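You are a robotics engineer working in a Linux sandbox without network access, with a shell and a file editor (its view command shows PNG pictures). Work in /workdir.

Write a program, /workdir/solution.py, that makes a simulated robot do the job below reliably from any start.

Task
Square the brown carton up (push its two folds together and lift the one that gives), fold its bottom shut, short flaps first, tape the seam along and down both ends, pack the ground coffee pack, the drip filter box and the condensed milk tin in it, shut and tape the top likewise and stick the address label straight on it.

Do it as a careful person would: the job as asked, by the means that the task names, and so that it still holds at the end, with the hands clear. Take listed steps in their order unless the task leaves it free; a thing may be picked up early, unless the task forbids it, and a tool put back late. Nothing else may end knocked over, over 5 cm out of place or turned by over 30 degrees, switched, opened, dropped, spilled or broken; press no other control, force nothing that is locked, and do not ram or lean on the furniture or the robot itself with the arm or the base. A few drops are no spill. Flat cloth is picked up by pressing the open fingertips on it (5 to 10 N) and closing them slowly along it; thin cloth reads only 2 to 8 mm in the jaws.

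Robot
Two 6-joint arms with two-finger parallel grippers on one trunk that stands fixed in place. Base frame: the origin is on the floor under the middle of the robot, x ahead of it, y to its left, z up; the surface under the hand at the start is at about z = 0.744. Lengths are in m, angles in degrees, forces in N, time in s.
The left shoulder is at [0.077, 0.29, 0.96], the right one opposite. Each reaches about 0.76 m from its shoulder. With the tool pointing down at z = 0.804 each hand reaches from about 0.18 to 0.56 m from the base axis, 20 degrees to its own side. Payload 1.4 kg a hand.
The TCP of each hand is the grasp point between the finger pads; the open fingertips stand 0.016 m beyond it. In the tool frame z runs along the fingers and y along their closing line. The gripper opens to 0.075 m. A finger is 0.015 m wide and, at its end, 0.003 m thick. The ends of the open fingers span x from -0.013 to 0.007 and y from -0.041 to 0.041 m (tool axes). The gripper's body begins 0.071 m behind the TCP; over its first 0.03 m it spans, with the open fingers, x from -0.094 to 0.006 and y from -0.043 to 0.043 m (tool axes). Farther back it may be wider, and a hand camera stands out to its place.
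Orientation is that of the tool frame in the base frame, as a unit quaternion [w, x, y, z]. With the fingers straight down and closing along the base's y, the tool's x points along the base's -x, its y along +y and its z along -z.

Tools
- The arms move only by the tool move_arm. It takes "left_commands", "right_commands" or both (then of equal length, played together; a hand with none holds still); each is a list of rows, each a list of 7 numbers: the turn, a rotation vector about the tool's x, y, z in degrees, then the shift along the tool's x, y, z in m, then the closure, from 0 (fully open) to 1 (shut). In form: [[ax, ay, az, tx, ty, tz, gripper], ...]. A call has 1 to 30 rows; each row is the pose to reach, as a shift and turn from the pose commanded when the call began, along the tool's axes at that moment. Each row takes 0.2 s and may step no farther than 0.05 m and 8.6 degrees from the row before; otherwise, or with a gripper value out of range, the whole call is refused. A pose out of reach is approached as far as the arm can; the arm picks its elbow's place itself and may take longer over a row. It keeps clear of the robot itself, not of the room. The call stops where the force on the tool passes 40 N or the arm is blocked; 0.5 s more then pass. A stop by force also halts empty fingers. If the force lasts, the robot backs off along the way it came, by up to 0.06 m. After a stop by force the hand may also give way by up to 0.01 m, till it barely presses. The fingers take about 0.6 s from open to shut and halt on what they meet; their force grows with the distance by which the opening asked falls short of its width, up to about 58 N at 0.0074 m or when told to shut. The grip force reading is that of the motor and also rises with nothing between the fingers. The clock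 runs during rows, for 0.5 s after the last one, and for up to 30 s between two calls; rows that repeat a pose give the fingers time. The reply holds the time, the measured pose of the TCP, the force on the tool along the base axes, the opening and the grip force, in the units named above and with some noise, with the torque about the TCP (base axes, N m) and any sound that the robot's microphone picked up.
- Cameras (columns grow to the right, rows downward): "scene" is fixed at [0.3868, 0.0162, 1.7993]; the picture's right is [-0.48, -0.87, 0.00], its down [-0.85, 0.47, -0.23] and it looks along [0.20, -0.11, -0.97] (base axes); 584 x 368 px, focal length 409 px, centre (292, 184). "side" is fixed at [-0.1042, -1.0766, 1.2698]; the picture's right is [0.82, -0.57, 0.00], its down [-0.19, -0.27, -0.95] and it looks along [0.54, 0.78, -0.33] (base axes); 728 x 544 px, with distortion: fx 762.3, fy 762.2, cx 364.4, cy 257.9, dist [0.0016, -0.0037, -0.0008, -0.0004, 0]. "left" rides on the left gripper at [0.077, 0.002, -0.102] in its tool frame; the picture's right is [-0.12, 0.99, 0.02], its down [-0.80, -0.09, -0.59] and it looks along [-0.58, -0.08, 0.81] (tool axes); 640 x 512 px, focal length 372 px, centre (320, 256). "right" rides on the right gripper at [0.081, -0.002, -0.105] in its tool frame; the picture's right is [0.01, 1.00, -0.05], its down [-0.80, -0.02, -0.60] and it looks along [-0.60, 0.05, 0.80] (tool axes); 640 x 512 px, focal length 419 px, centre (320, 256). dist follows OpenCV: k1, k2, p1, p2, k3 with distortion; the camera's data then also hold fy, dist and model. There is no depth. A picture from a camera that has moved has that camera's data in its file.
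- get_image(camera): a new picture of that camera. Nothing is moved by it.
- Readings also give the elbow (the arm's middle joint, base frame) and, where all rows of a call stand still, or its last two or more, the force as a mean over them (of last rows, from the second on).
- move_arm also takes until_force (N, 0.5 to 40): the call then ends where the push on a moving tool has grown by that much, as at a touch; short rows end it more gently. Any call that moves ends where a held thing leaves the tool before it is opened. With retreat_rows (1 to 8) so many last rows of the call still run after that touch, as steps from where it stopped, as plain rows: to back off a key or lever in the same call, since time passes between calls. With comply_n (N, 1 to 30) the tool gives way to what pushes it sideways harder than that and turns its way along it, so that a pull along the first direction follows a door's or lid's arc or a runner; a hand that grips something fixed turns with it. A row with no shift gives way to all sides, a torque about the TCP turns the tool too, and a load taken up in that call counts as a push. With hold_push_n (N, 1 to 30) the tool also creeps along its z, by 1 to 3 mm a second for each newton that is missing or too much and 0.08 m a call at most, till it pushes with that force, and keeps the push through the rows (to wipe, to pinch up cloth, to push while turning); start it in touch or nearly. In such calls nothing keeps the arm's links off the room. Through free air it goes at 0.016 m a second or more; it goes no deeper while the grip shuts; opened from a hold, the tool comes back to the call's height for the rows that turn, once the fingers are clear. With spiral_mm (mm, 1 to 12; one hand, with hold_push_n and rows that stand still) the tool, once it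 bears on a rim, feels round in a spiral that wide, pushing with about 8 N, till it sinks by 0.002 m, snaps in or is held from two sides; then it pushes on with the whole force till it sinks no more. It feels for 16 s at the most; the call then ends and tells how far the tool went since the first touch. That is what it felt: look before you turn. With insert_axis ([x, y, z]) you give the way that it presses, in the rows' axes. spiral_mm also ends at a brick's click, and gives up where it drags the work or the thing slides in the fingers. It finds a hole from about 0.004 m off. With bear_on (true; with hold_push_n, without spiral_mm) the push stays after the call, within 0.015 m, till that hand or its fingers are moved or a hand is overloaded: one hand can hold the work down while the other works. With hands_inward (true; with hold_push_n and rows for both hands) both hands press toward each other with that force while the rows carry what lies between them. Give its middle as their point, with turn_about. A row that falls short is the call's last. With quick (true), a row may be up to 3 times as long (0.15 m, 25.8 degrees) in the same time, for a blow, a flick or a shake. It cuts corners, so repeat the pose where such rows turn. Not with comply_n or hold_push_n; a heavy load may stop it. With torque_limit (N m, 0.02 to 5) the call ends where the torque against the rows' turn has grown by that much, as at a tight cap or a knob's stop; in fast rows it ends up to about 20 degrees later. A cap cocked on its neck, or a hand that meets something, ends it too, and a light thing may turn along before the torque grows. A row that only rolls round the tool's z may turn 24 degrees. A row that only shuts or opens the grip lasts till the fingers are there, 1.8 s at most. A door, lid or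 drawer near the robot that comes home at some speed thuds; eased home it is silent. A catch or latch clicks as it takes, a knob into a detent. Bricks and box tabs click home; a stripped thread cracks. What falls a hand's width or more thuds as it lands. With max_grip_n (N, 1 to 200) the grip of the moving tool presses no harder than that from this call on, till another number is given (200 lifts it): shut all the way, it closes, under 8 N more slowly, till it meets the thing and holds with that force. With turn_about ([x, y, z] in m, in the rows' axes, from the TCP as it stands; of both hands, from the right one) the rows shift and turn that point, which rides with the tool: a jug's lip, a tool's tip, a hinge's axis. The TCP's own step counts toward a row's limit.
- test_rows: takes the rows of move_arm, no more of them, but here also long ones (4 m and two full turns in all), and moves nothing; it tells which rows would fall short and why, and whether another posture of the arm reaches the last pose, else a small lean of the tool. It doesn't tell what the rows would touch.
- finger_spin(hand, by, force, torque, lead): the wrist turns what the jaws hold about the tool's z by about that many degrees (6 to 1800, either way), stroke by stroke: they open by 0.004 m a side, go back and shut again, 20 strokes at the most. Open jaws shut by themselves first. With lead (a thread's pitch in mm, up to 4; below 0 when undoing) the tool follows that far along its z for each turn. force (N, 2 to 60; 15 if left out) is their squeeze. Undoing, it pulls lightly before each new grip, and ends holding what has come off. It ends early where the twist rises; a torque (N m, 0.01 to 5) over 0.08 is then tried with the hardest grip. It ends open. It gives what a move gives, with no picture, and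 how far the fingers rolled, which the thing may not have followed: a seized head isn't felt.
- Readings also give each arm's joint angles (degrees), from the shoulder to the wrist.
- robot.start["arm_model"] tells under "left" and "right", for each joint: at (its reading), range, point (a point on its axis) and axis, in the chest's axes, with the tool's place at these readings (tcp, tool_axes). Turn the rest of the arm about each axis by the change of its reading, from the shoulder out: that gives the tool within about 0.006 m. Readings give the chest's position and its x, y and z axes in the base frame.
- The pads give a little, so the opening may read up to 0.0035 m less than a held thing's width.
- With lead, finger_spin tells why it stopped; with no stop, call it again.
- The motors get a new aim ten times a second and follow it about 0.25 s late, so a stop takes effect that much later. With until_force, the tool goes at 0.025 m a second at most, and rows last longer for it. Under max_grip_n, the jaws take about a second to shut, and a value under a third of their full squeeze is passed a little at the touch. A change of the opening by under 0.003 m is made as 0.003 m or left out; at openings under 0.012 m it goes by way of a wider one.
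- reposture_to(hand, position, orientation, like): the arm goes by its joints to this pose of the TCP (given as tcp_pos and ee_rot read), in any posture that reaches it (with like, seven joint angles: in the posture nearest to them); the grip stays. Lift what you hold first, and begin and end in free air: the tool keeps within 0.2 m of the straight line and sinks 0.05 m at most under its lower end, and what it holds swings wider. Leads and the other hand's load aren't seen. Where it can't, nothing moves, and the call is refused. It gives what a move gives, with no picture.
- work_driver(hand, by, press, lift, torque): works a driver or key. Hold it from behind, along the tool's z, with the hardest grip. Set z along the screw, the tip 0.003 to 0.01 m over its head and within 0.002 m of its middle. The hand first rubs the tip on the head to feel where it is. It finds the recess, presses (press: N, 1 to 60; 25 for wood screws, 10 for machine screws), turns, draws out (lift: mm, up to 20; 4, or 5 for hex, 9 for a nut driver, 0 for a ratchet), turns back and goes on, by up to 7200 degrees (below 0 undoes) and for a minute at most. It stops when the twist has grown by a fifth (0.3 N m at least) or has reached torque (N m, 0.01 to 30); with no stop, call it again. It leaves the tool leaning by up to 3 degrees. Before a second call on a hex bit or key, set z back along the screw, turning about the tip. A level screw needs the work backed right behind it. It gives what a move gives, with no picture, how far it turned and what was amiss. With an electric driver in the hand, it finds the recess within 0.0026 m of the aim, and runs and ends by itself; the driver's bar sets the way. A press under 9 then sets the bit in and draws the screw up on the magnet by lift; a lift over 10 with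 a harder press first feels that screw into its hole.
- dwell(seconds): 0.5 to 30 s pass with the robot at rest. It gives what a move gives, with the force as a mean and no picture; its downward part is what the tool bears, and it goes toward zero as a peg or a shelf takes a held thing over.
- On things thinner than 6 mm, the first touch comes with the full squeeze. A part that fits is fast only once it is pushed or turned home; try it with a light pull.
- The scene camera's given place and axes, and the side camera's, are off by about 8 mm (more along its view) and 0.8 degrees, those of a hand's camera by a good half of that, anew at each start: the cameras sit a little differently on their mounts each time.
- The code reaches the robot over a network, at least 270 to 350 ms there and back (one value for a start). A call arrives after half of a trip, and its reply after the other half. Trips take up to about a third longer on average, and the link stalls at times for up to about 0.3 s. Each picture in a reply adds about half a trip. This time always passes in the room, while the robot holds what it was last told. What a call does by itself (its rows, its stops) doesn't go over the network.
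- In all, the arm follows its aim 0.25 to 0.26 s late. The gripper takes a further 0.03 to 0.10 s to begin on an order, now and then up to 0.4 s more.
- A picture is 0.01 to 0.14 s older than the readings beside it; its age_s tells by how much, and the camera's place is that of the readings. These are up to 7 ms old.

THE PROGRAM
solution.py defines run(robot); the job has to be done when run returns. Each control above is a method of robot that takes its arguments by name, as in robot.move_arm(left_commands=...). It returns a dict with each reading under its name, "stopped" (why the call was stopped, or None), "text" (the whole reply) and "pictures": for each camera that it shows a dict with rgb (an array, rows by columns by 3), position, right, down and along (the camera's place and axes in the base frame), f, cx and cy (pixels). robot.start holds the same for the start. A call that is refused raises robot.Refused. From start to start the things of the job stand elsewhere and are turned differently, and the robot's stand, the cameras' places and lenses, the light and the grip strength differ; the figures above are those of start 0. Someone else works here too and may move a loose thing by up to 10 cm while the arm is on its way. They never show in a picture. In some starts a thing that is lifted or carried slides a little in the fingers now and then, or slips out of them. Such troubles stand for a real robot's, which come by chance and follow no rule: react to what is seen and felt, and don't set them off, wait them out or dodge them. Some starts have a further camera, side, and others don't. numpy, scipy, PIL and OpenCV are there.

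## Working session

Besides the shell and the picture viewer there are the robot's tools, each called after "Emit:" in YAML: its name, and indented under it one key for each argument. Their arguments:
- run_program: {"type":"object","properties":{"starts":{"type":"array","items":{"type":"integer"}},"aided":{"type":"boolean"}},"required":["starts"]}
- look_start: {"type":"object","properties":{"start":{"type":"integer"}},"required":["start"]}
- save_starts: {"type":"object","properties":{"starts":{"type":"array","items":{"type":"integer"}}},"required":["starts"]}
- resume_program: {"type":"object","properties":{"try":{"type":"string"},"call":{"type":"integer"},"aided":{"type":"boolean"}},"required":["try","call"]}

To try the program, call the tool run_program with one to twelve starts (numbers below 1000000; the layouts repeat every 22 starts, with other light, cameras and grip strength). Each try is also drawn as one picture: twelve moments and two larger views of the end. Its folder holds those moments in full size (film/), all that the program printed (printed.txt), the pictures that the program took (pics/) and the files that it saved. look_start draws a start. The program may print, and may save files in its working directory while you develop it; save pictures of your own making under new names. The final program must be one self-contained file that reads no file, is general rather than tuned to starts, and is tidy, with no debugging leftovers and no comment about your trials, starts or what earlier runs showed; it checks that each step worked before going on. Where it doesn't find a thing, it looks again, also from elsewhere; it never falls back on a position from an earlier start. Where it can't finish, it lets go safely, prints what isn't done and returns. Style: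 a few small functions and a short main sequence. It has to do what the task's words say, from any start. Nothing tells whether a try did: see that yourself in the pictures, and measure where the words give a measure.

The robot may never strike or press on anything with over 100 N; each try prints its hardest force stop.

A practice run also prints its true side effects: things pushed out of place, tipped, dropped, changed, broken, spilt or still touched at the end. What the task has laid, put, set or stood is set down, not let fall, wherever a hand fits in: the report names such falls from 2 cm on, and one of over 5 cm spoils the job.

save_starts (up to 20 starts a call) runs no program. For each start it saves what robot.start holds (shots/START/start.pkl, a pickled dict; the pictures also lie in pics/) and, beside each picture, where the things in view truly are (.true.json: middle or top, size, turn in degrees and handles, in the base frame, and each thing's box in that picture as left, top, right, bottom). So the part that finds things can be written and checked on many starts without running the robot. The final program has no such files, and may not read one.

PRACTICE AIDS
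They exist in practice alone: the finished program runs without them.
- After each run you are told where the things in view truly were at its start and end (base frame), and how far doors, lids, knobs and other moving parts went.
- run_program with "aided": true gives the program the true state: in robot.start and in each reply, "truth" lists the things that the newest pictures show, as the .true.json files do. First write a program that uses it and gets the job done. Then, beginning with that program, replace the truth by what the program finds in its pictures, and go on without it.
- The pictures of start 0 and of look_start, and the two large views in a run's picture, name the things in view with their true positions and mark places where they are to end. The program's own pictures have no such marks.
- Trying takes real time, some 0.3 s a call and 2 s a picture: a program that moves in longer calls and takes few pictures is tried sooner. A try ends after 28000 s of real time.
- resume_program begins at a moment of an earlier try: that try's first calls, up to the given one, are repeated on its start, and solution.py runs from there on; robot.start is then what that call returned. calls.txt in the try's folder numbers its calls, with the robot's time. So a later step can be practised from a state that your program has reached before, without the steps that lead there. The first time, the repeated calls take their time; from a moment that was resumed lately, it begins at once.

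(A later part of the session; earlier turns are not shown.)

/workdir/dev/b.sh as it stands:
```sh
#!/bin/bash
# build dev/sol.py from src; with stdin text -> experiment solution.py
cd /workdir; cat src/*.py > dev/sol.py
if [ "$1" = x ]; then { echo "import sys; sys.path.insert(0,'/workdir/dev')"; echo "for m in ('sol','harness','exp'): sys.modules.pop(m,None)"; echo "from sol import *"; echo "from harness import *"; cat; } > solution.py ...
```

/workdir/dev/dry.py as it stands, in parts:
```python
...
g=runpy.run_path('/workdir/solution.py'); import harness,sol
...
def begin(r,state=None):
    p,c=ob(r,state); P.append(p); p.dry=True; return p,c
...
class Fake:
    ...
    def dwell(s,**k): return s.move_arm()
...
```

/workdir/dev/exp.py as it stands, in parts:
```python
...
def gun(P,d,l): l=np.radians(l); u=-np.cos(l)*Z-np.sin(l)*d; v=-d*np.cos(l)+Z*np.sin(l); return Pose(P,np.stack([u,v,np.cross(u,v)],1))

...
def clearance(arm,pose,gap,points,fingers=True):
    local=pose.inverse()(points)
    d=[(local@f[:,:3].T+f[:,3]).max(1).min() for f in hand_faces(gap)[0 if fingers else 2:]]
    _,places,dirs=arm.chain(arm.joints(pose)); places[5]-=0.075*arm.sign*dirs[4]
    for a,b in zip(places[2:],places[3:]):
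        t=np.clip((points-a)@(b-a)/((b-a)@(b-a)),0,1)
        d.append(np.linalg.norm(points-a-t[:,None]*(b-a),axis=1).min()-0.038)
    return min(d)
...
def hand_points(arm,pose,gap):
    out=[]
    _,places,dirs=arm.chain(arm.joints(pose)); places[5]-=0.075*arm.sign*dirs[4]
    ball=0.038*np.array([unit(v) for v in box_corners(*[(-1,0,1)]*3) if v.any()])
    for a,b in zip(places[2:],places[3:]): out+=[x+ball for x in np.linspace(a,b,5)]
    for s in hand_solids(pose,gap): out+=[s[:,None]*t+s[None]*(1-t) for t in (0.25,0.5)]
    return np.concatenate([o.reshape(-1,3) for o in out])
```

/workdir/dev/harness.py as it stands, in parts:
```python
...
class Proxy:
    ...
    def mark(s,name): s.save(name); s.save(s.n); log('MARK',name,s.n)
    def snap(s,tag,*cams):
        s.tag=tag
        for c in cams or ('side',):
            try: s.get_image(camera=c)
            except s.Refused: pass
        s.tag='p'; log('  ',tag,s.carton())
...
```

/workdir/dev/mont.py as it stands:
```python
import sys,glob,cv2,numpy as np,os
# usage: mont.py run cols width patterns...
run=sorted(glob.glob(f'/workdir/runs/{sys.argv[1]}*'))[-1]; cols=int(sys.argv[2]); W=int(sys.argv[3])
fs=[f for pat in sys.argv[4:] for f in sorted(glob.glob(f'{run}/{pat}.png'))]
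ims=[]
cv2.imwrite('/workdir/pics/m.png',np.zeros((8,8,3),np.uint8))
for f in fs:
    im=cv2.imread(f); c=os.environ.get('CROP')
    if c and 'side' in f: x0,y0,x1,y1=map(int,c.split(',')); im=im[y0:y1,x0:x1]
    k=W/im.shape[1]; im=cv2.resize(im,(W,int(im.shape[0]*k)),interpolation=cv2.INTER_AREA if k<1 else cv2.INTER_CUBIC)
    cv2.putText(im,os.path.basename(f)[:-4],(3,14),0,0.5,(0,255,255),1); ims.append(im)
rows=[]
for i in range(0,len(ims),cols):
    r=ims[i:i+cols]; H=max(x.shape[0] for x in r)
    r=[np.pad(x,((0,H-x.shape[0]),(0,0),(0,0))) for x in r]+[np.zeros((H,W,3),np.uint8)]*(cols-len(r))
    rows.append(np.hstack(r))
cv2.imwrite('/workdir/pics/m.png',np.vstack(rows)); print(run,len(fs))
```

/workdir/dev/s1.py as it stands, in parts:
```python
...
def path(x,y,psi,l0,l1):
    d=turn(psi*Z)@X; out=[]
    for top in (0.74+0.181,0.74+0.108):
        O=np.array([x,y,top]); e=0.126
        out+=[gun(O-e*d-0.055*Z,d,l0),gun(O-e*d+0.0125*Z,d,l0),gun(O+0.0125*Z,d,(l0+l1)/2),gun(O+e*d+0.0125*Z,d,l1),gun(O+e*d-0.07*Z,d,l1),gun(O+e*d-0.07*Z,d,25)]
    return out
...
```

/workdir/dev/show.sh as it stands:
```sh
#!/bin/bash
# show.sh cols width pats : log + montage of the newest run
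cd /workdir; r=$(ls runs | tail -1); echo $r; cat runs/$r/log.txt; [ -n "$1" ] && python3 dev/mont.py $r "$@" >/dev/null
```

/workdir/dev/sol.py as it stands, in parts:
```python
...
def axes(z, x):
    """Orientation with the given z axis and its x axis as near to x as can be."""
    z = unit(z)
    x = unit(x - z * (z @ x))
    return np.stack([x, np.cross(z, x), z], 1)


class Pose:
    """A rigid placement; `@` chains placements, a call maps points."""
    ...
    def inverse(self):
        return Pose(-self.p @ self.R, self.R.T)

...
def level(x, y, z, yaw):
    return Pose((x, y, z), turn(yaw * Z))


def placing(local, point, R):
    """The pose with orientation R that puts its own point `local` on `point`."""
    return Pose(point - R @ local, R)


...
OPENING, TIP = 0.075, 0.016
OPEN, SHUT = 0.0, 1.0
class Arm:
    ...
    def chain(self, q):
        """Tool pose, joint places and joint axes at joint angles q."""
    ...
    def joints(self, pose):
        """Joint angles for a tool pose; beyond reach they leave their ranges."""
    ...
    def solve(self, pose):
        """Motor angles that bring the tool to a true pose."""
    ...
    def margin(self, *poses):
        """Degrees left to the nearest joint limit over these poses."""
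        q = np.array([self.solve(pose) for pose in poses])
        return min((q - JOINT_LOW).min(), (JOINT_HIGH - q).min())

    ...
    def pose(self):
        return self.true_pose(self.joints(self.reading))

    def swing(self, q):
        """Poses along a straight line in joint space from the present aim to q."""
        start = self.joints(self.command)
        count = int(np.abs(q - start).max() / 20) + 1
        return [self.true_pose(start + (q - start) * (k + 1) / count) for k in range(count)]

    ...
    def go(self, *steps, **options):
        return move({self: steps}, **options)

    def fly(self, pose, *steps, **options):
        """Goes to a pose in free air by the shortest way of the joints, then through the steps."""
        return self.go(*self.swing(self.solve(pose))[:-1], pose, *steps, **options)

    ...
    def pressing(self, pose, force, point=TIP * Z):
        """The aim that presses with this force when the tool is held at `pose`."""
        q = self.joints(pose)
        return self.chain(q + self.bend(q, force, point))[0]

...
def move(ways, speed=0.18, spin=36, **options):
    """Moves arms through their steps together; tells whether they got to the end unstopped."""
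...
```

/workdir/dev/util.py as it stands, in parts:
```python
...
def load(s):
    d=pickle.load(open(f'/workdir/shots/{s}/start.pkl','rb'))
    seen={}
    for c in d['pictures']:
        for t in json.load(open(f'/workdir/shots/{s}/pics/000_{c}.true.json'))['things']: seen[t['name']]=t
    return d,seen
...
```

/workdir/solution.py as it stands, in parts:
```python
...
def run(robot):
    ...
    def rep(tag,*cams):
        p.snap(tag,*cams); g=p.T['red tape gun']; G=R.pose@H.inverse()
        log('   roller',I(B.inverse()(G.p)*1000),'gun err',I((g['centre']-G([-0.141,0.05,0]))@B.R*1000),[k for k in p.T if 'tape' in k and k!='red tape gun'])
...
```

```bash
cd /workdir; CROP=130,60,560,400 dev/show.sh 3 400 '*_side' '*_left'
```

```text
043_start3
#206 l 386,-22,927  F=-6,9,25 g=74 | r 429,-88,1136 d=-4,-1,-7/2 F=3,1,2 g=22 heard: rip, rip
#207 l 388,-22,937 d=2,0,0/1 F=-2,3,-1 g=75
   a [342,-100,875 yaw -53 tilt 90] bbf=90 fbf=90 lbf=90 lw=90 rbf=90
   roller 26,-5,9 gun err -7,0,4 []
21.135732109684383
#209 l 440,78,974 d=3,0,-3/1 F=0,-1,-1 g=75
#210 l 462,152,956 d=3,0,0/2 F=-4,2,-3 g=75
#211 r 296,88,1104 d=-2,-1,-6/2 F=0,-5,-2 g=22 heard: snap, rip
#212 r 260,136,1081 d=-2,2,-8/2 F=0,-5,-5 g=22
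   b [342,-100,875 yaw -53 tilt 90] bbf=90 fbf=90 lbf=90 lw=90 rbf=90
   roller -93,-2,15 gun err -7,-4,-1 []
MARK edge 214
#215 r 235,170,1031 d=-2,6,-6/3 F=0,1,-3 g=22
   c [346,-106,875 yaw -53 tilt 90] bbf=90 fbf=90 lbf=90 lw=90 rbf=90
   roller -112,-4,-5 gun err -7,-6,-1 []
#217 r 235,170,996 d=-3,5,-6/3 F=-1,-1,-2 g=22
   d [347,-107,875 yaw -52 tilt 90] bbf=90 fbf=90 lbf=90 lw=90 rbf=90
   roller -112,-5,-41 gun err -7,-6,-1 []
MARK down 219
#220 r 271,122,1047 d=-3,3,-7/1 F=0,3,-4 g=22
   e [350,-111,875 yaw -53 tilt 90] bbf=90 fbf=90 lbf=90 lw=90 rbf=90
   roller -106,-2,-45 gun err -8,-6,-1 []
#222 r 313,72,1074 d=-2,0,-8/1 F=1,4,-3 g=22
   e [354,-115,875 yaw -52 tilt 90] bbf=90 fbf=90 lbf=90 lw=90 rbf=90
   roller -109,6,-48 gun err -10,-4,0 []
#224 r 247,156,1084 d=-5,4,-7/3 F=0,-6,-6 g=22 heard: snap
   f [354,-115,875 yaw -52 tilt 90] bbf=90 fbf=90 lbf=90 lw=90 rbf=90
   roller -189,4,-30 gun err -6,-6,-1 []
MARK end 225
```

View /workdir/pics/m.png

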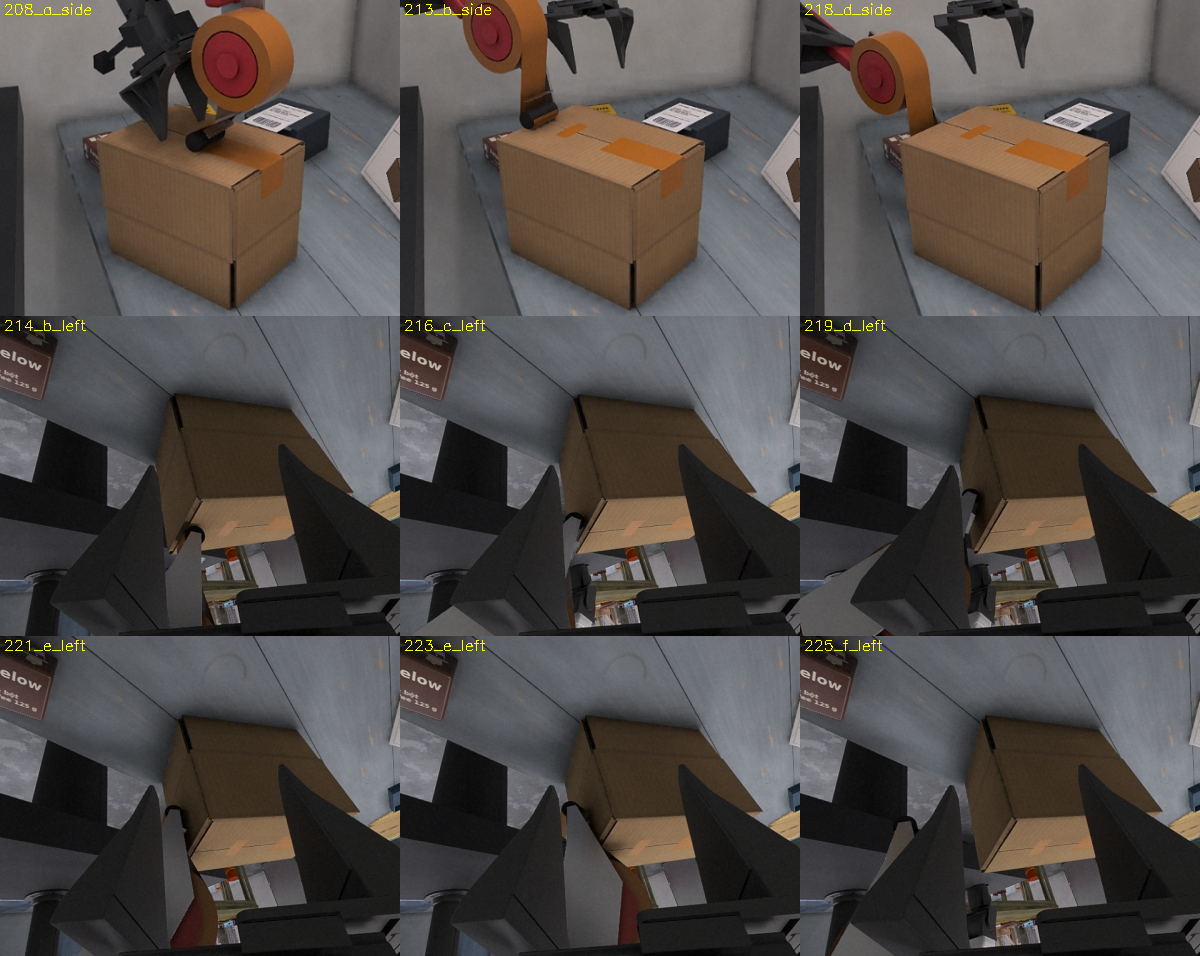

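```bash
cd /workdir; dev/b.sh x <<'E'
from exp import *
def run(robot):
    p,c=begin(robot,('043',210)); L,R=c.arms; H=c.H=Pose([0.004,0.006,0])@c.H; ro=H.inverse().p
    B=level(0.342,-0.100,c.table+0.181,-53)@Pose([0,0.075,0]); ex,ey=B.R[:,0],B.R[:,1]; tip=[-.003,0,TIP]
    def at(x,z,l,F=0*Z): return R.pressing(gun(B([x,0,z]),-ex,l)@H,F,ro)
    def rep(tag,*cams):
        p.snap(tag,*cams); g=p.T['red tape gun']; G=R.pose@H.inverse()
        log('   roller',I(B.inverse()(G.p)*1000),'gun err',I((g['centre']-G([-0.141,0.05,0]))@B.R*1000))
    R.go(at(0.02,0.0125,10,-8*Z),at(0.01,0.0125,30,-8*Z),speed=0.05,spin=20)
    R.go(at(-0.02,0.0125,40,-7*Z),speed=0.04,spin=20); rep('a')
    R.go(at(-0.02,0.025,45),at(-0.07,0.025,50),at(-0.07,0.0125,60,-6*Z),speed=0.06,spin=20); rep('b')
    R.go(at(-0.1,0.0125,62,-6*Z),speed=0.04)
    V=placing(tip,B([0.0,0.05,0]),axes(0.5*ex-0.35*ey-Z,ey)); log(L.margin(V),[clearance(L,V,0,hand_points(R,at(-0.124,z,l),0.02)) for z,l in ((0,62),(-0.06,62),(-0.06,25))])
    L.go(SHUT,V+0.04*Z+0.04*ey,V+0.02*Z); L.go(V,L.pressing(V,-15*Z),speed=0.05); rep('c'); p.mark('edge')
    arc=[at(-0.1118-0.0125*np.sin(a),0.0125*np.cos(a),62,1.0*(np.sin(a)*ex-np.cos(a)*Z)) for a in np.radians([0,45,90])]
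    R.go(*arc,at(-0.1243,-0.012,62,ex),speed=0.04); rep('d')
    R.go(at(-0.1243,-0.012,62,6*ex),speed=0.04); rep('e')
    R.go(at(-0.1243,-0.06,62,6*ex),speed=0.03); rep('f'); p.mark('down')
    R.go(at(-0.13,-0.06,62),at(-0.135,-0.06,40),speed=0.04,spin=15)
    R.go(at(-0.135,-0.08,40),speed=0.04); R.go(at(-0.135,-0.10,40),speed=0.04); R.go(at(-0.135,-0.12,40),speed=0.04); rep('g')
    R.go(at(-0.19,-0.08,40),speed=0.04,spin=15)
    V2=Pose(B([-0.15,0.13,-0.02]),axes(0.1*ex-0.25*ey-Z,-ex+ey))
    L.go(V+0.02*Z,V+0.04*Z+0.1*ey,V2); rep('h','left','scene')
    p.mark('end')
E
python3 dev/dry.py; grep -v '^#\|^  ' /tmp/dry/log.txt
```

```text
LIMIT call 232 left rows [4 4] of 13 joint [5]
dry ok 234
14.673776236213797 [np.float64(-0.003656575768128785), np.float64(0.055034118787391416), np.float64(0.011992107212227189)]
MARK edge 219
MARK down 225
MARK end 234
```

Emit:
resume_program:
  try: "043_start3"
  call: 210
  aided: true

```text
start 3: the program ran to its end; ended at 464 s after 24 calls; force stops 0; side effects: parcel phin broken; parcel gun is still touched; picture: runs/044_start3/film.png
truly, at the start (base frame, m): brown carton middle [0.365, -0.091, 0.751], turned -83.0 degrees; ground coffee pack middle [0.311, 0.262, 0.77], turned -73.0 degrees; brown carton inside top [0.32, -0.096, 0.827], turned -83.0 degrees; drip filter box middle [0.309, 0.133, 0.784], turned -24.0 degrees; condensed milk tin middle [0.382, 0.287, 0.777], turned -39.0 degrees; address label middle [0.615, 0.224, 0.824], turned -56.0 degrees; brown carton left bottom flap middle [0.276, -0.066, 0.757], turned to 0.0 degrees (shut 90.0, open 0.0); brown carton front bottom flap middle [0.276, -0.102, 0.751], turned to 0.0 degrees (shut 90.0, open 0.0); brown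 carton left wall middle [0.36, -0.056, 0.757], turned to 2.0 degrees (shut 90.0, open 0.0); brown carton left top flap middle [0.445, -0.046, 0.757], turned to 0.0 degrees (shut 90.0, open 0.0); brown carton back bottom flap middle [0.295, -0.251, 0.76], turned to 0.0 degrees (shut 90.0, open 0.0); brown carton front top flap middle [0.453, -0.08, 0.751], turned to 0.0 degrees (shut 90.0, open 0.0); brown carton back wall middle [0.383, -0.24, 0.76], turned to 178.0 degrees (shut 90.0, open 0.0); brown carton right bottom flap middle [0.303, -0.285, 0.753], turned to -0.0 degrees (shut 90.0, open 0.0); brown carton right wall middle [0.387, -0.275, 0.753], turned to 2.0 degrees (shut 90.0, open 0.0); brown carton back top flap middle [0.471, -0.229, 0.76], turned to 0.0 degrees (shut 90.0, open 0.0)
truly, at the end (base frame, m): brown carton middle [0.342, -0.1, 0.875], turned -53.0 degrees; ground coffee pack middle [0.311, 0.262, 0.77], turned -73.0 degrees; brown carton inside top [0.404, -0.054, 0.92], turned -53.0 degrees; drip filter box middle [0.487, 0.308, 0.784], turned 1.0 degrees; condensed milk tin middle [0.382, 0.287, 0.777], turned -39.0 degrees; address label middle [0.615, 0.224, 0.824], turned -56.0 degrees; brown carton back bottom flap middle [0.434, -0.03, 0.926], turned to 90.2 degrees (shut 90.0, open 0.0); red tape gun middle [0.279, 0.079, 1.05], turned -56.0 degrees; brown carton back wall middle [0.465, -0.008, 0.875], turned to 89.9 degrees (shut 90.0, open 0.0); brown carton left bottom flap middle [0.359, 0.005, 0.922], turned to 90.0 degrees (shut 90.0, open 0.0); brown carton right bottom flap middle [0.448, -0.113, 0.922], turned to 90.0 degrees (shut 90.0, open 0.0); brown carton front bottom flap middle [0.373, -0.077, 0.926], turned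 to 90.3 degrees (shut 90.0, open 0.0); brown carton left wall middle [0.336, 0.036, 0.875], turned to 90.1 degrees (shut 90.0, open 0.0); brown carton right wall middle [0.471, -0.143, 0.875], turned to 90.1 degrees (shut 90.0, open 0.0); brown carton back top flap middle [0.465, -0.008, 0.787], turned to 0.6 degrees (shut 90.0, open 0.0); brown carton left top flap middle [0.337, 0.036, 0.79], turned to -0.0 degrees (shut 90.0, open 0.0)
truly, parts that move: brown carton left bottom flap turns from 90 (shut) to 0 (open) degrees: 0 at the start, 0 to 90 on the way, 90 at the end; brown carton front bottom flap turns from 90 (shut) to 0 (open) degrees: 0 at the start, 0 to 90.3 on the way, 90.3 at the end; brown carton left wall turns from 90 (shut) to 0 (open) degrees: 2 at the start, 2 to 90.1 on the way, 90.1 at the end; brown carton left top flap turns from 90 (shut) to 0 (open) degrees: 0 at the start, 0 to 0 on the way, -0 at the end; brown carton back bottom flap turns from 90 (shut) to 0 (open) degrees: 0 at the start, 0 to 90.3 on the way, 90.2 at the end; brown carton front top flap turns from 90 (shut) to 0 (open) degrees: 0 at the start, 0 to 1 on the way, 0.9 at the end; brown carton back wall turns from 90 (shut) to 0 (open) degrees: 178 at the start, 89.9 to 178 on the way, 89.9 at the end; brown carton right bottom flap turns from 90 (shut) to 0 (open) degrees: -0 at the start, -0 to 90 on the way, 90 at the end
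```

```bash
cd /workdir; sed -i 's/if e or name!=.move_arm. or np.linalg.norm(a.force)>7/if e or name!="move_arm"/' dev/harness.py; CROP=30,0,560,400 dev/show.sh 3 400 '*[bcfg]_side' '*_left' '*_scene' | sed 's/ bbf=90 fbf=90 lbf=90 lw=90 rbf=90//'
```

```text
044_start3
#211 r 370,-8,1125 d=0,3,7/2 F=0,0,2 g=22 heard: rip
#212 r 334,36,1110 d=0,-4,0/2 F=0,-3,-2 g=22 heard: rip
   a [343,-100,875 yaw -53 tilt 90]
   roller -17,-5,11 gun err 0,-3,3
#214 r 272,125,1069 d=0,-1,-1/2 F=0,1,2 g=22 heard: snap, rip
   b [343,-100,875 yaw -53 tilt 90]
   roller -75,2,10 gun err 1,-4,4
#216 r 252,151,1065 d=1,-2,-1/2 F=1,-5,-1 g=22 heard: rip
14.673776236213797 [np.float64(-0.003656575768128785), np.float64(0.055034118787391416), np.float64(0.011992107212227189)]
#217 l 472,37,976 d=33,56,14/7 F=-5,4,-3 g=0 | r 251,145,1063  F=-2,-12,-3 g=22 left hand out of reach, approached as far as the arm can: row 6 (row 6: the arm would meet the left upper arm leant on something, up to 10 N
#218 l 460,8,954 d=35,4,53/8 F=4,0,1 g=0 | r 250,140,1063  F=-5,-20,-6 g=22 left hand out of reach, approached as far as the arm can: row 5 (row 5: the arm would meet the left upper arm leant on something, up to 16 N
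   c [343,-100,875 yaw -53 tilt 90]
   roller -94,-13,10 gun err 0,-8,3
MARK edge 219
#220 r 250,140,1063 d=10,-18,9/6 F=-4,-19,-5 g=22 right hand out of reach, approached as far as the arm can: row 1 (row 1: the arm would mee the left upper arm leant on something, up to 15 N
   d [343,-100,875 yaw -53 tilt 90]
   roller -94,-13,10 gun err 0,-8,3
#222 r 250,140,1063 d=3,-1,6/14 F=-5,-20,-6 g=22 right hand out of reach, approached as far as the arm can: row 1 (row 1: the arm would mee the left upper arm leant on something, up to 15 N
   e [343,-100,875 yaw -53 tilt 90]
   roller -94,-13,10 gun err 0,-8,3
#224 r 248,152,1013 d=0,10,6/4 F=-1,0,4 g=22 the left upper arm leant on something, up to 15 N
   f [343,-100,875 yaw -53 tilt 90]
   roller -76,-17,9 gun err 1,-5,5
MARK down 225
#226 r 241,160,1016 d=-31,33,-38/34 F=1,-6,3 g=22 right hand out of reach, approached as far as the arm can: row 4 (row 4: the arm would mee
#227 r 280,100,1050 d=10,-28,15/18 F=-6,4,21 g=23
#228 r 282,101,1038 d=11,-26,23/21 F=-5,3,29 g=24
#229 r 281,97,1033 d=11,-31,38/26 F=-1,2,0 g=23 stopped in row 3 (right hand): the arm was blocked; the commanded pose is now the measured
   g [342,-100,875 yaw -53 tilt 90]
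   roller -27,-20,0 gun err 0,-6,9
#231 r 256,132,1058 d=19,-38,23/18 F=2,-5,7 g=22 right hand out of reach, approached as far as the arm can: row 10 (row 10: the arm would m
#232 l 469,-1,960 d=44,-148,74/55 F=1,1,0 g=0 | r 256,132,1058  F=3,-4,8 g=22 left hand out of reach, approached as far as the arm can: row 1 (row 1: the arm would meet
   h [342,-100,875 yaw -53 tilt 90]
   roller -87,-19,4 gun err 4,-6,8
MARK end 234
```

View /workdir/pics/m.png

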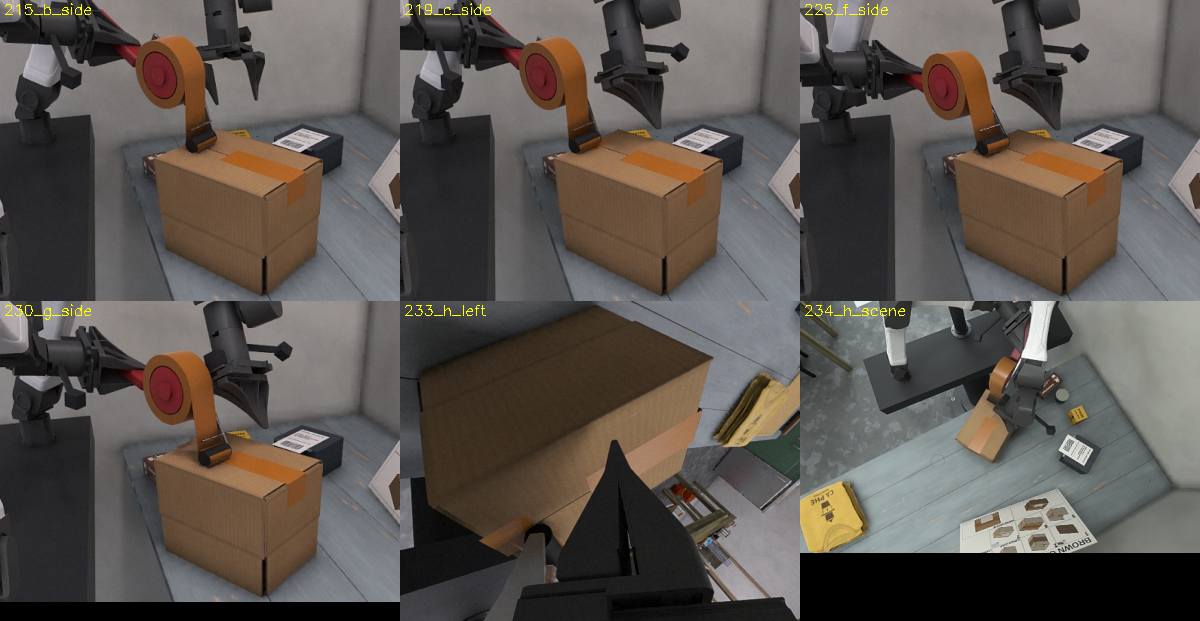

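```bash
cd /workdir
dev/b.sh x <<'E'
from exp import *
def run(robot):
    p,c=begin(robot,('043','end')); L,R=c.arms; H=Pose([0.004,0.006,0])@c.H; tip=[-.003,0,TIP]
    G1=level(0.46,-0.48,c.table+0.029,-90)@Pose([0.141,-0.05,0])
    R.go(R.aim+0.1*Z); R.fly(G1@H+0.3*Z,G1@H+0.04*Z); R.go(G1@H,speed=0.04); R.load=(0,0*Z); R.go(G1@H,OPEN,OPEN,G1@H+0.15*Z); p.mark('free')
    B=level(0.354,-0.115,c.table,-52)@Pose([0,0.075,0]); ex,ey=B.R[:,0],B.R[:,1]
    Rs={L:axes(0.8*ex-0.6*Z,-ex),R:axes(-0.75*ex+0.4*ey-0.53*Z,-ey-0.3*Z)}
    def at(a,y,z,out=0,F=0): return a.pressing(placing(tip,B([a.sign*(0.1118+0.004+out),y,z]),Rs[a]),-F*a.sign*ex)
    log([[round(a.margin(at(a,0,z,0,F))) for z in (0.095,0.14) for F in (0,6)] for a in c.arms])
    L.go(L.aim+0.05*Z)
    move({a:[SHUT,*a.swing(a.solve(at(a,0,0.2,0.05)))] for a in c.arms})
    move({a:[at(a,0,0.095,0.03)] for a in c.arms},speed=0.1)
    move({a:[at(a,0,0.095),at(a,0,0.095,0,6)] for a in c.arms},speed=0.03); p.snap('a'); p.mark('sq')
    move({a:[at(a,0,0.12,0,6)] for a in c.arms},speed=0.03); p.snap('a')
    move({a:[at(a,0,0.145,0,6)] for a in c.arms},speed=0.03); p.snap('a')
    p.dwell(seconds=3); p.snap('a')
    p.mark('end')
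E
python3 dev/dry.py; grep -v '^#\|^  ' /tmp/dry/log.txt
```

```text
LIMIT call 231 right rows [ 9 19] of 20 joint [3]
LIMIT call 232 right rows [0 5] of 6 joint [3]
LIMIT call 233 right rows [0 1] of 9 joint [3]
LIMIT call 235 right rows [4 4] of 5 joint [3]
LIMIT call 237 right rows [0 4] of 5 joint [3]
dry ok 240
MARK free 229
[[24, 25, 29, 30], [7, 4, -2, -4]]
MARK sq 234
MARK end 240
```

```bash
cd /workdir; sed -i 's/-0.75\*ex+0.4\*ey-0.53\*Z,-ey-0.3\*Z/-0.75*ex+0.55*ey-0.36*Z,-ey-0.8*Z/' solution.py; python3 dev/dry.py; grep -v '^#\|^  ' /tmp/dry/log.txt
```

```text
LIMIT call 231 right rows [ 8 15] of 16 joint [2 3]
LIMIT call 232 right rows [0 3] of 6 joint [3]
dry ok 240
MARK free 229
[[24, 25, 29, 30], [20, 19, 15, 13]]
MARK sq 234
MARK end 240
```

```bash
cd /workdir; sed -i 's/at(a,0,0.2,0.05)/at(a,0,0.15,0.04)/' solution.py; python3 dev/dry.py
```

```text
LIMIT call 231 right rows [12 15] of 16 joint [3]
LIMIT call 232 right rows [0 0] of 3 joint [3]
dry ok 240
```

Emit:
resume_program:
  try: "043_start3"
  call: 225
  aided: true

```text
start 3: the program ran to its end; ended at 488 s after 15 calls; force stops 0; side effects: parcel phin broken; parcel left top is still touched; parcel right top is still touched; picture: runs/045_start3/film.png
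truly, at the start (base frame, m): brown carton middle [0.365, -0.091, 0.751], turned -83.0 degrees; ground coffee pack middle [0.311, 0.262, 0.77], turned -73.0 degrees; brown carton inside top [0.32, -0.096, 0.827], turned -83.0 degrees; drip filter box middle [0.309, 0.133, 0.784], turned -24.0 degrees; condensed milk tin middle [0.382, 0.287, 0.777], turned -39.0 degrees; address label middle [0.615, 0.224, 0.824], turned -56.0 degrees; brown carton left bottom flap middle [0.276, -0.066, 0.757], turned to 0.0 degrees (shut 90.0, open 0.0); brown carton front bottom flap middle [0.276, -0.102, 0.751], turned to 0.0 degrees (shut 90.0, open 0.0); brown carton left wall middle [0.36, -0.056, 0.757], turned to 2.0 degrees (shut 90.0, open 0.0); brown carton left top flap middle [0.445, -0.046, 0.757], turned to 0.0 degrees (shut 90.0, open 0.0); brown carton back bottom flap middle [0.295, -0.251, 0.76], turned to 0.0 degrees (shut 90.0, open 0.0); brown carton front top flap middle [0.453, -0.08, 0.751], turned to 0.0 degrees (shut 90.0, open 0.0); brown carton back wall middle [0.383, -0.24, 0.76], turned to 178.0 degrees (shut 90.0, open 0.0); brown carton right bottom flap middle [0.303, -0.285, 0.753], turned to -0.0 degrees (shut 90.0, open 0.0); brown carton right wall middle [0.387, -0.275, 0.753], turned to 2.0 degrees (shut 90.0, open 0.0); brown carton back top flap middle [0.471, -0.229, 0.76], turned to 0.0 degrees (shut 90.0, open 0.0)
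truly, at the end (base frame, m): brown carton middle [0.447, -0.042, 0.801], turned -57.0 degrees; ground coffee pack middle [0.311, 0.262, 0.77], turned -73.0 degrees; brown carton inside top [0.383, -0.084, 0.757], turned -57.0 degrees; drip filter box middle [0.487, 0.308, 0.784], turned 1.0 degrees; condensed milk tin middle [0.382, 0.287, 0.777], turned -39.0 degrees; address label middle [0.615, 0.224, 0.824], turned -56.0 degrees; brown carton left top flap middle [0.323, 0.006, 0.886], turned to 7.0 degrees (shut 90.0, open 0.0); brown carton right top flap middle [0.442, -0.174, 0.886], turned to 6.0 degrees (shut 90.0, open 0.0); brown carton left wall middle [0.321, 0.009, 0.801], turned to 90.1 degrees (shut 90.0, open 0.0); brown carton right wall middle [0.444, -0.178, 0.801], turned to 90.1 degrees (shut 90.0, open 0.0); brown carton front top flap middle [0.446, -0.042, 0.89], turned to 0.6 degrees (shut 90.0, open 0.0); brown carton back top flap middle [0.318, -0.126, 0.89], turned to 0.7 degrees (shut 90.0, open 0.0); brown carton left bottom flap middle [0.342, -0.023, 0.754], turned to 89.9 degrees (shut 90.0, open 0.0); brown carton right bottom flap middle [0.423, -0.146, 0.754], turned to 89.9 degrees (shut 90.0, open 0.0); brown carton back wall middle [0.318, -0.126, 0.801], turned to 89.9 degrees (shut 90.0, open 0.0); brown carton front bottom flap middle [0.415, -0.063, 0.751], turned to 90.2 degrees (shut 90.0, open 0.0)
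truly, parts that move: brown carton left bottom flap turns from 90 (shut) to 0 (open) degrees: 0 at the start, 0 to 90 on the way, 89.9 at the end; brown carton front bottom flap turns from 90 (shut) to 0 (open) degrees: 0 at the start, 0 to 90.3 on the way, 90.2 at the end; brown carton left wall turns from 90 (shut) to 0 (open) degrees: 2 at the start, 2 to 90.1 on the way, 90.1 at the end; brown carton left top flap turns from 90 (shut) to 0 (open) degrees: 0 at the start, 0 to 7 on the way, 7 at the end; brown carton back bottom flap turns from 90 (shut) to 0 (open) degrees: 0 at the start, 0 to 90.3 on the way, 90.2 at the end; brown carton front top flap turns from 90 (shut) to 0 (open) degrees: 0 at the start, 0 to 0.9 on the way, 0.6 at the end; brown carton back wall turns from 90 (shut) to 0 (open) degrees: 178 at the start, 89.9 to 178 on the way, 89.9 at the end; brown carton right bottom flap turns from 90 (shut) to 0 (open) degrees: -0 at the start, -0 to 90 on the way, 89.9 at the end
```

```bash
cd /workdir; CROP=130,40,620,450 dev/show.sh 4 330 '*_side' | sed 's/ bbf=90 fbf=90 lbf=90 lw=90 rbf=90//'
```

```text
045_start3
#226 r 248,152,1106 d=-3,2,-85/3 F=0,-7,-10 g=22 right hand out of reach, approached as far as the arm can: row 1 (row 1: the arm would mee
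#227 r 446,-429,825 d=-8,8,-2/5 F=0,0,-2 g=22
#228 r 449,-428,784 d=-6,9,-2/5 F=-1,0,-2 g=22
#229 r 446,-428,924 d=-2,-2,3/4 F=0,0,-1 g=75
MARK free 229
[[24, 25, 29, 30], [20, 19, 15, 13]]
#230 l 462,150,1006 d=2,-1,1/1 F=-5,2,-3 g=75
#231 l 305,70,896 d=-3,4,-7/3 F=2,-2,0 g=0 | r 524,-214,902 d=-1,-5,9/3 F=-4,0,1 g=0
#232 l 310,61,843 d=-4,3,-6/2 F=1,1,1 g=0 | r 502,-202,857 d=1,-2,13/2 F=-1,0,1 g=0
#233 l 335,34,849 d=-7,10,-17/5 F=-6,7,0 g=0 | r 486,-173,852 d=13,-6,4/6 F=2,-4,-2 g=0
   a [354,-113,876 yaw -52 tilt 90]
MARK sq 234
#235 l 336,34,872 d=-6,10,-18/4 F=-3,5,-4 g=0 | r 486,-173,874 d=13,-6,1/6 F=4,-4,-3 g=0
   a [355,-108,898 yaw -52 tilt 96]
#237 l 335,34,898 d=-6,9,-18/4 F=-1,3,-5 g=0 | r 484,-173,899 d=11,-6,0/6 F=2,-2,-2 g=0
   a [447,-42,801 yaw -57 tilt 90] bbf=90 fbf=90 lbf=90 ltf=7 lw=90 rbf=90 rtf=6
#239 l 338,30,903  F=-1,2,-2 g=0 | r 478,-171,902  F=2,-2,-2 g=0
   a [447,-42,801 yaw -57 tilt 90] bbf=90 fbf=90 lbf=90 ltf=7 lw=90 rbf=90 rtf=6
MARK end 240
```

View /workdir/pics/m.png

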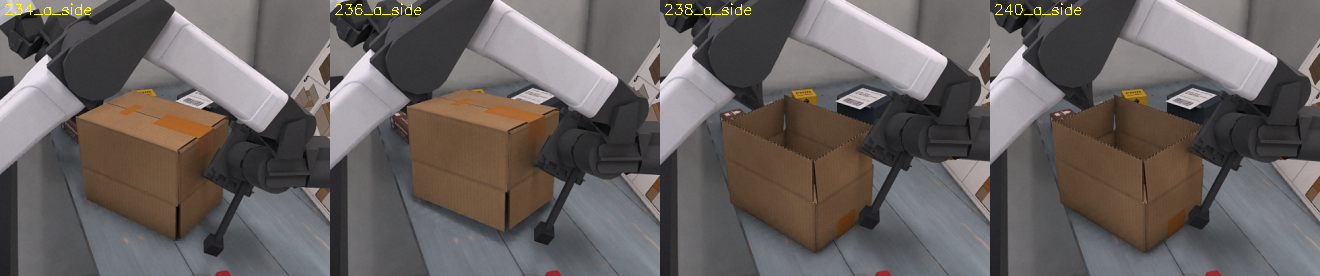

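```bash
cd /workdir
cat > dev/s5.py <<'E'
import sys; sys.path.insert(0,'/workdir/dev')
from sol import *; from exp import *; import pickle
np.set_printoptions(precision=3,suppress=True,linewidth=200)
def links(a,pose):
    _,P,D=a.chain(a.joints(pose)); mot=P[5]-0.075*a.sign*D[4]
    return dict(up=(P[1],P[2]),fore=(P[2],P[3]),w=(P[3],P[4]),mot=(P[4],mot),hand=(P[4],pose([-0.044,0,-0.08])))
def sd(s,t):
    A=np.linspace(*s,30);B=np.linspace(*t,30); return np.linalg.norm(A[:,None]-B,axis=2).min()
if __name__=='__main__':
  for n in (216,217,218,224,226,231):
    c=pickle.loads(pickle.load(open(f'/workdir/runs/044_start3/st/state_{n}.pkl','rb'))['cell']); L,R=c.arms
    a,b=links(L,L.pose),links(R,R.pose)
    print(n,sorted((round(sd(s,t)*1000),k,l) for k,s in a.items() for l,t in b.items())[:4])
E
python3 dev/s5.py; grep -h "would meet" runs/044_start3/calls.txt | head -3 | cut -c1-300; python3 - <<'E'
import cv2,numpy as np
a=cv2.imread('/workdir/runs/041_start3/192_b_side.png')[20:240,150:400]
b=cv2.imread('/workdir/runs/040_start3/190_b_side.png')[130:450,370:620]
c=cv2.imread('/workdir/runs/044_start3/219_c_side.png')[0:220,0:440]
o=np.zeros((640,1400,3),np.uint8)
a=cv2.resize(a,None,fx=2,fy=2);b=cv2.resize(b,None,fx=2,fy=2);c=cv2.resize(c,None,fx=2,fy=2)
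o[:440,:880]=c;o[:640,880:1380]=b
cv2.imwrite('/workdir/pics/m.png',np.uint8(255*(o/255)**0.6))
E
```

```text
216 [(106, 'up', 'hand'), (127, 'up', 'mot'), (134, 'fore', 'hand'), (135, 'fore', 'mot')]
217 [(85, 'up', 'hand'), (112, 'fore', 'hand'), (112, 'up', 'mot'), (119, 'fore', 'mot')]
218 [(84, 'up', 'hand'), (102, 'up', 'mot'), (110, 'fore', 'hand'), (110, 'fore', 'mot')]
224 [(80, 'up', 'mot'), (89, 'up', 'hand'), (109, 'up', 'w'), (134, 'fore', 'mot')]
226 [(81, 'up', 'hand'), (85, 'up', 'mot'), (108, 'up', 'w'), (138, 'fore', 'mot')]
231 [(92, 'up', 'hand'), (96, 'up', 'mot'), (104, 'fore', 'mot'), (112, 'fore', 'hand')]
```

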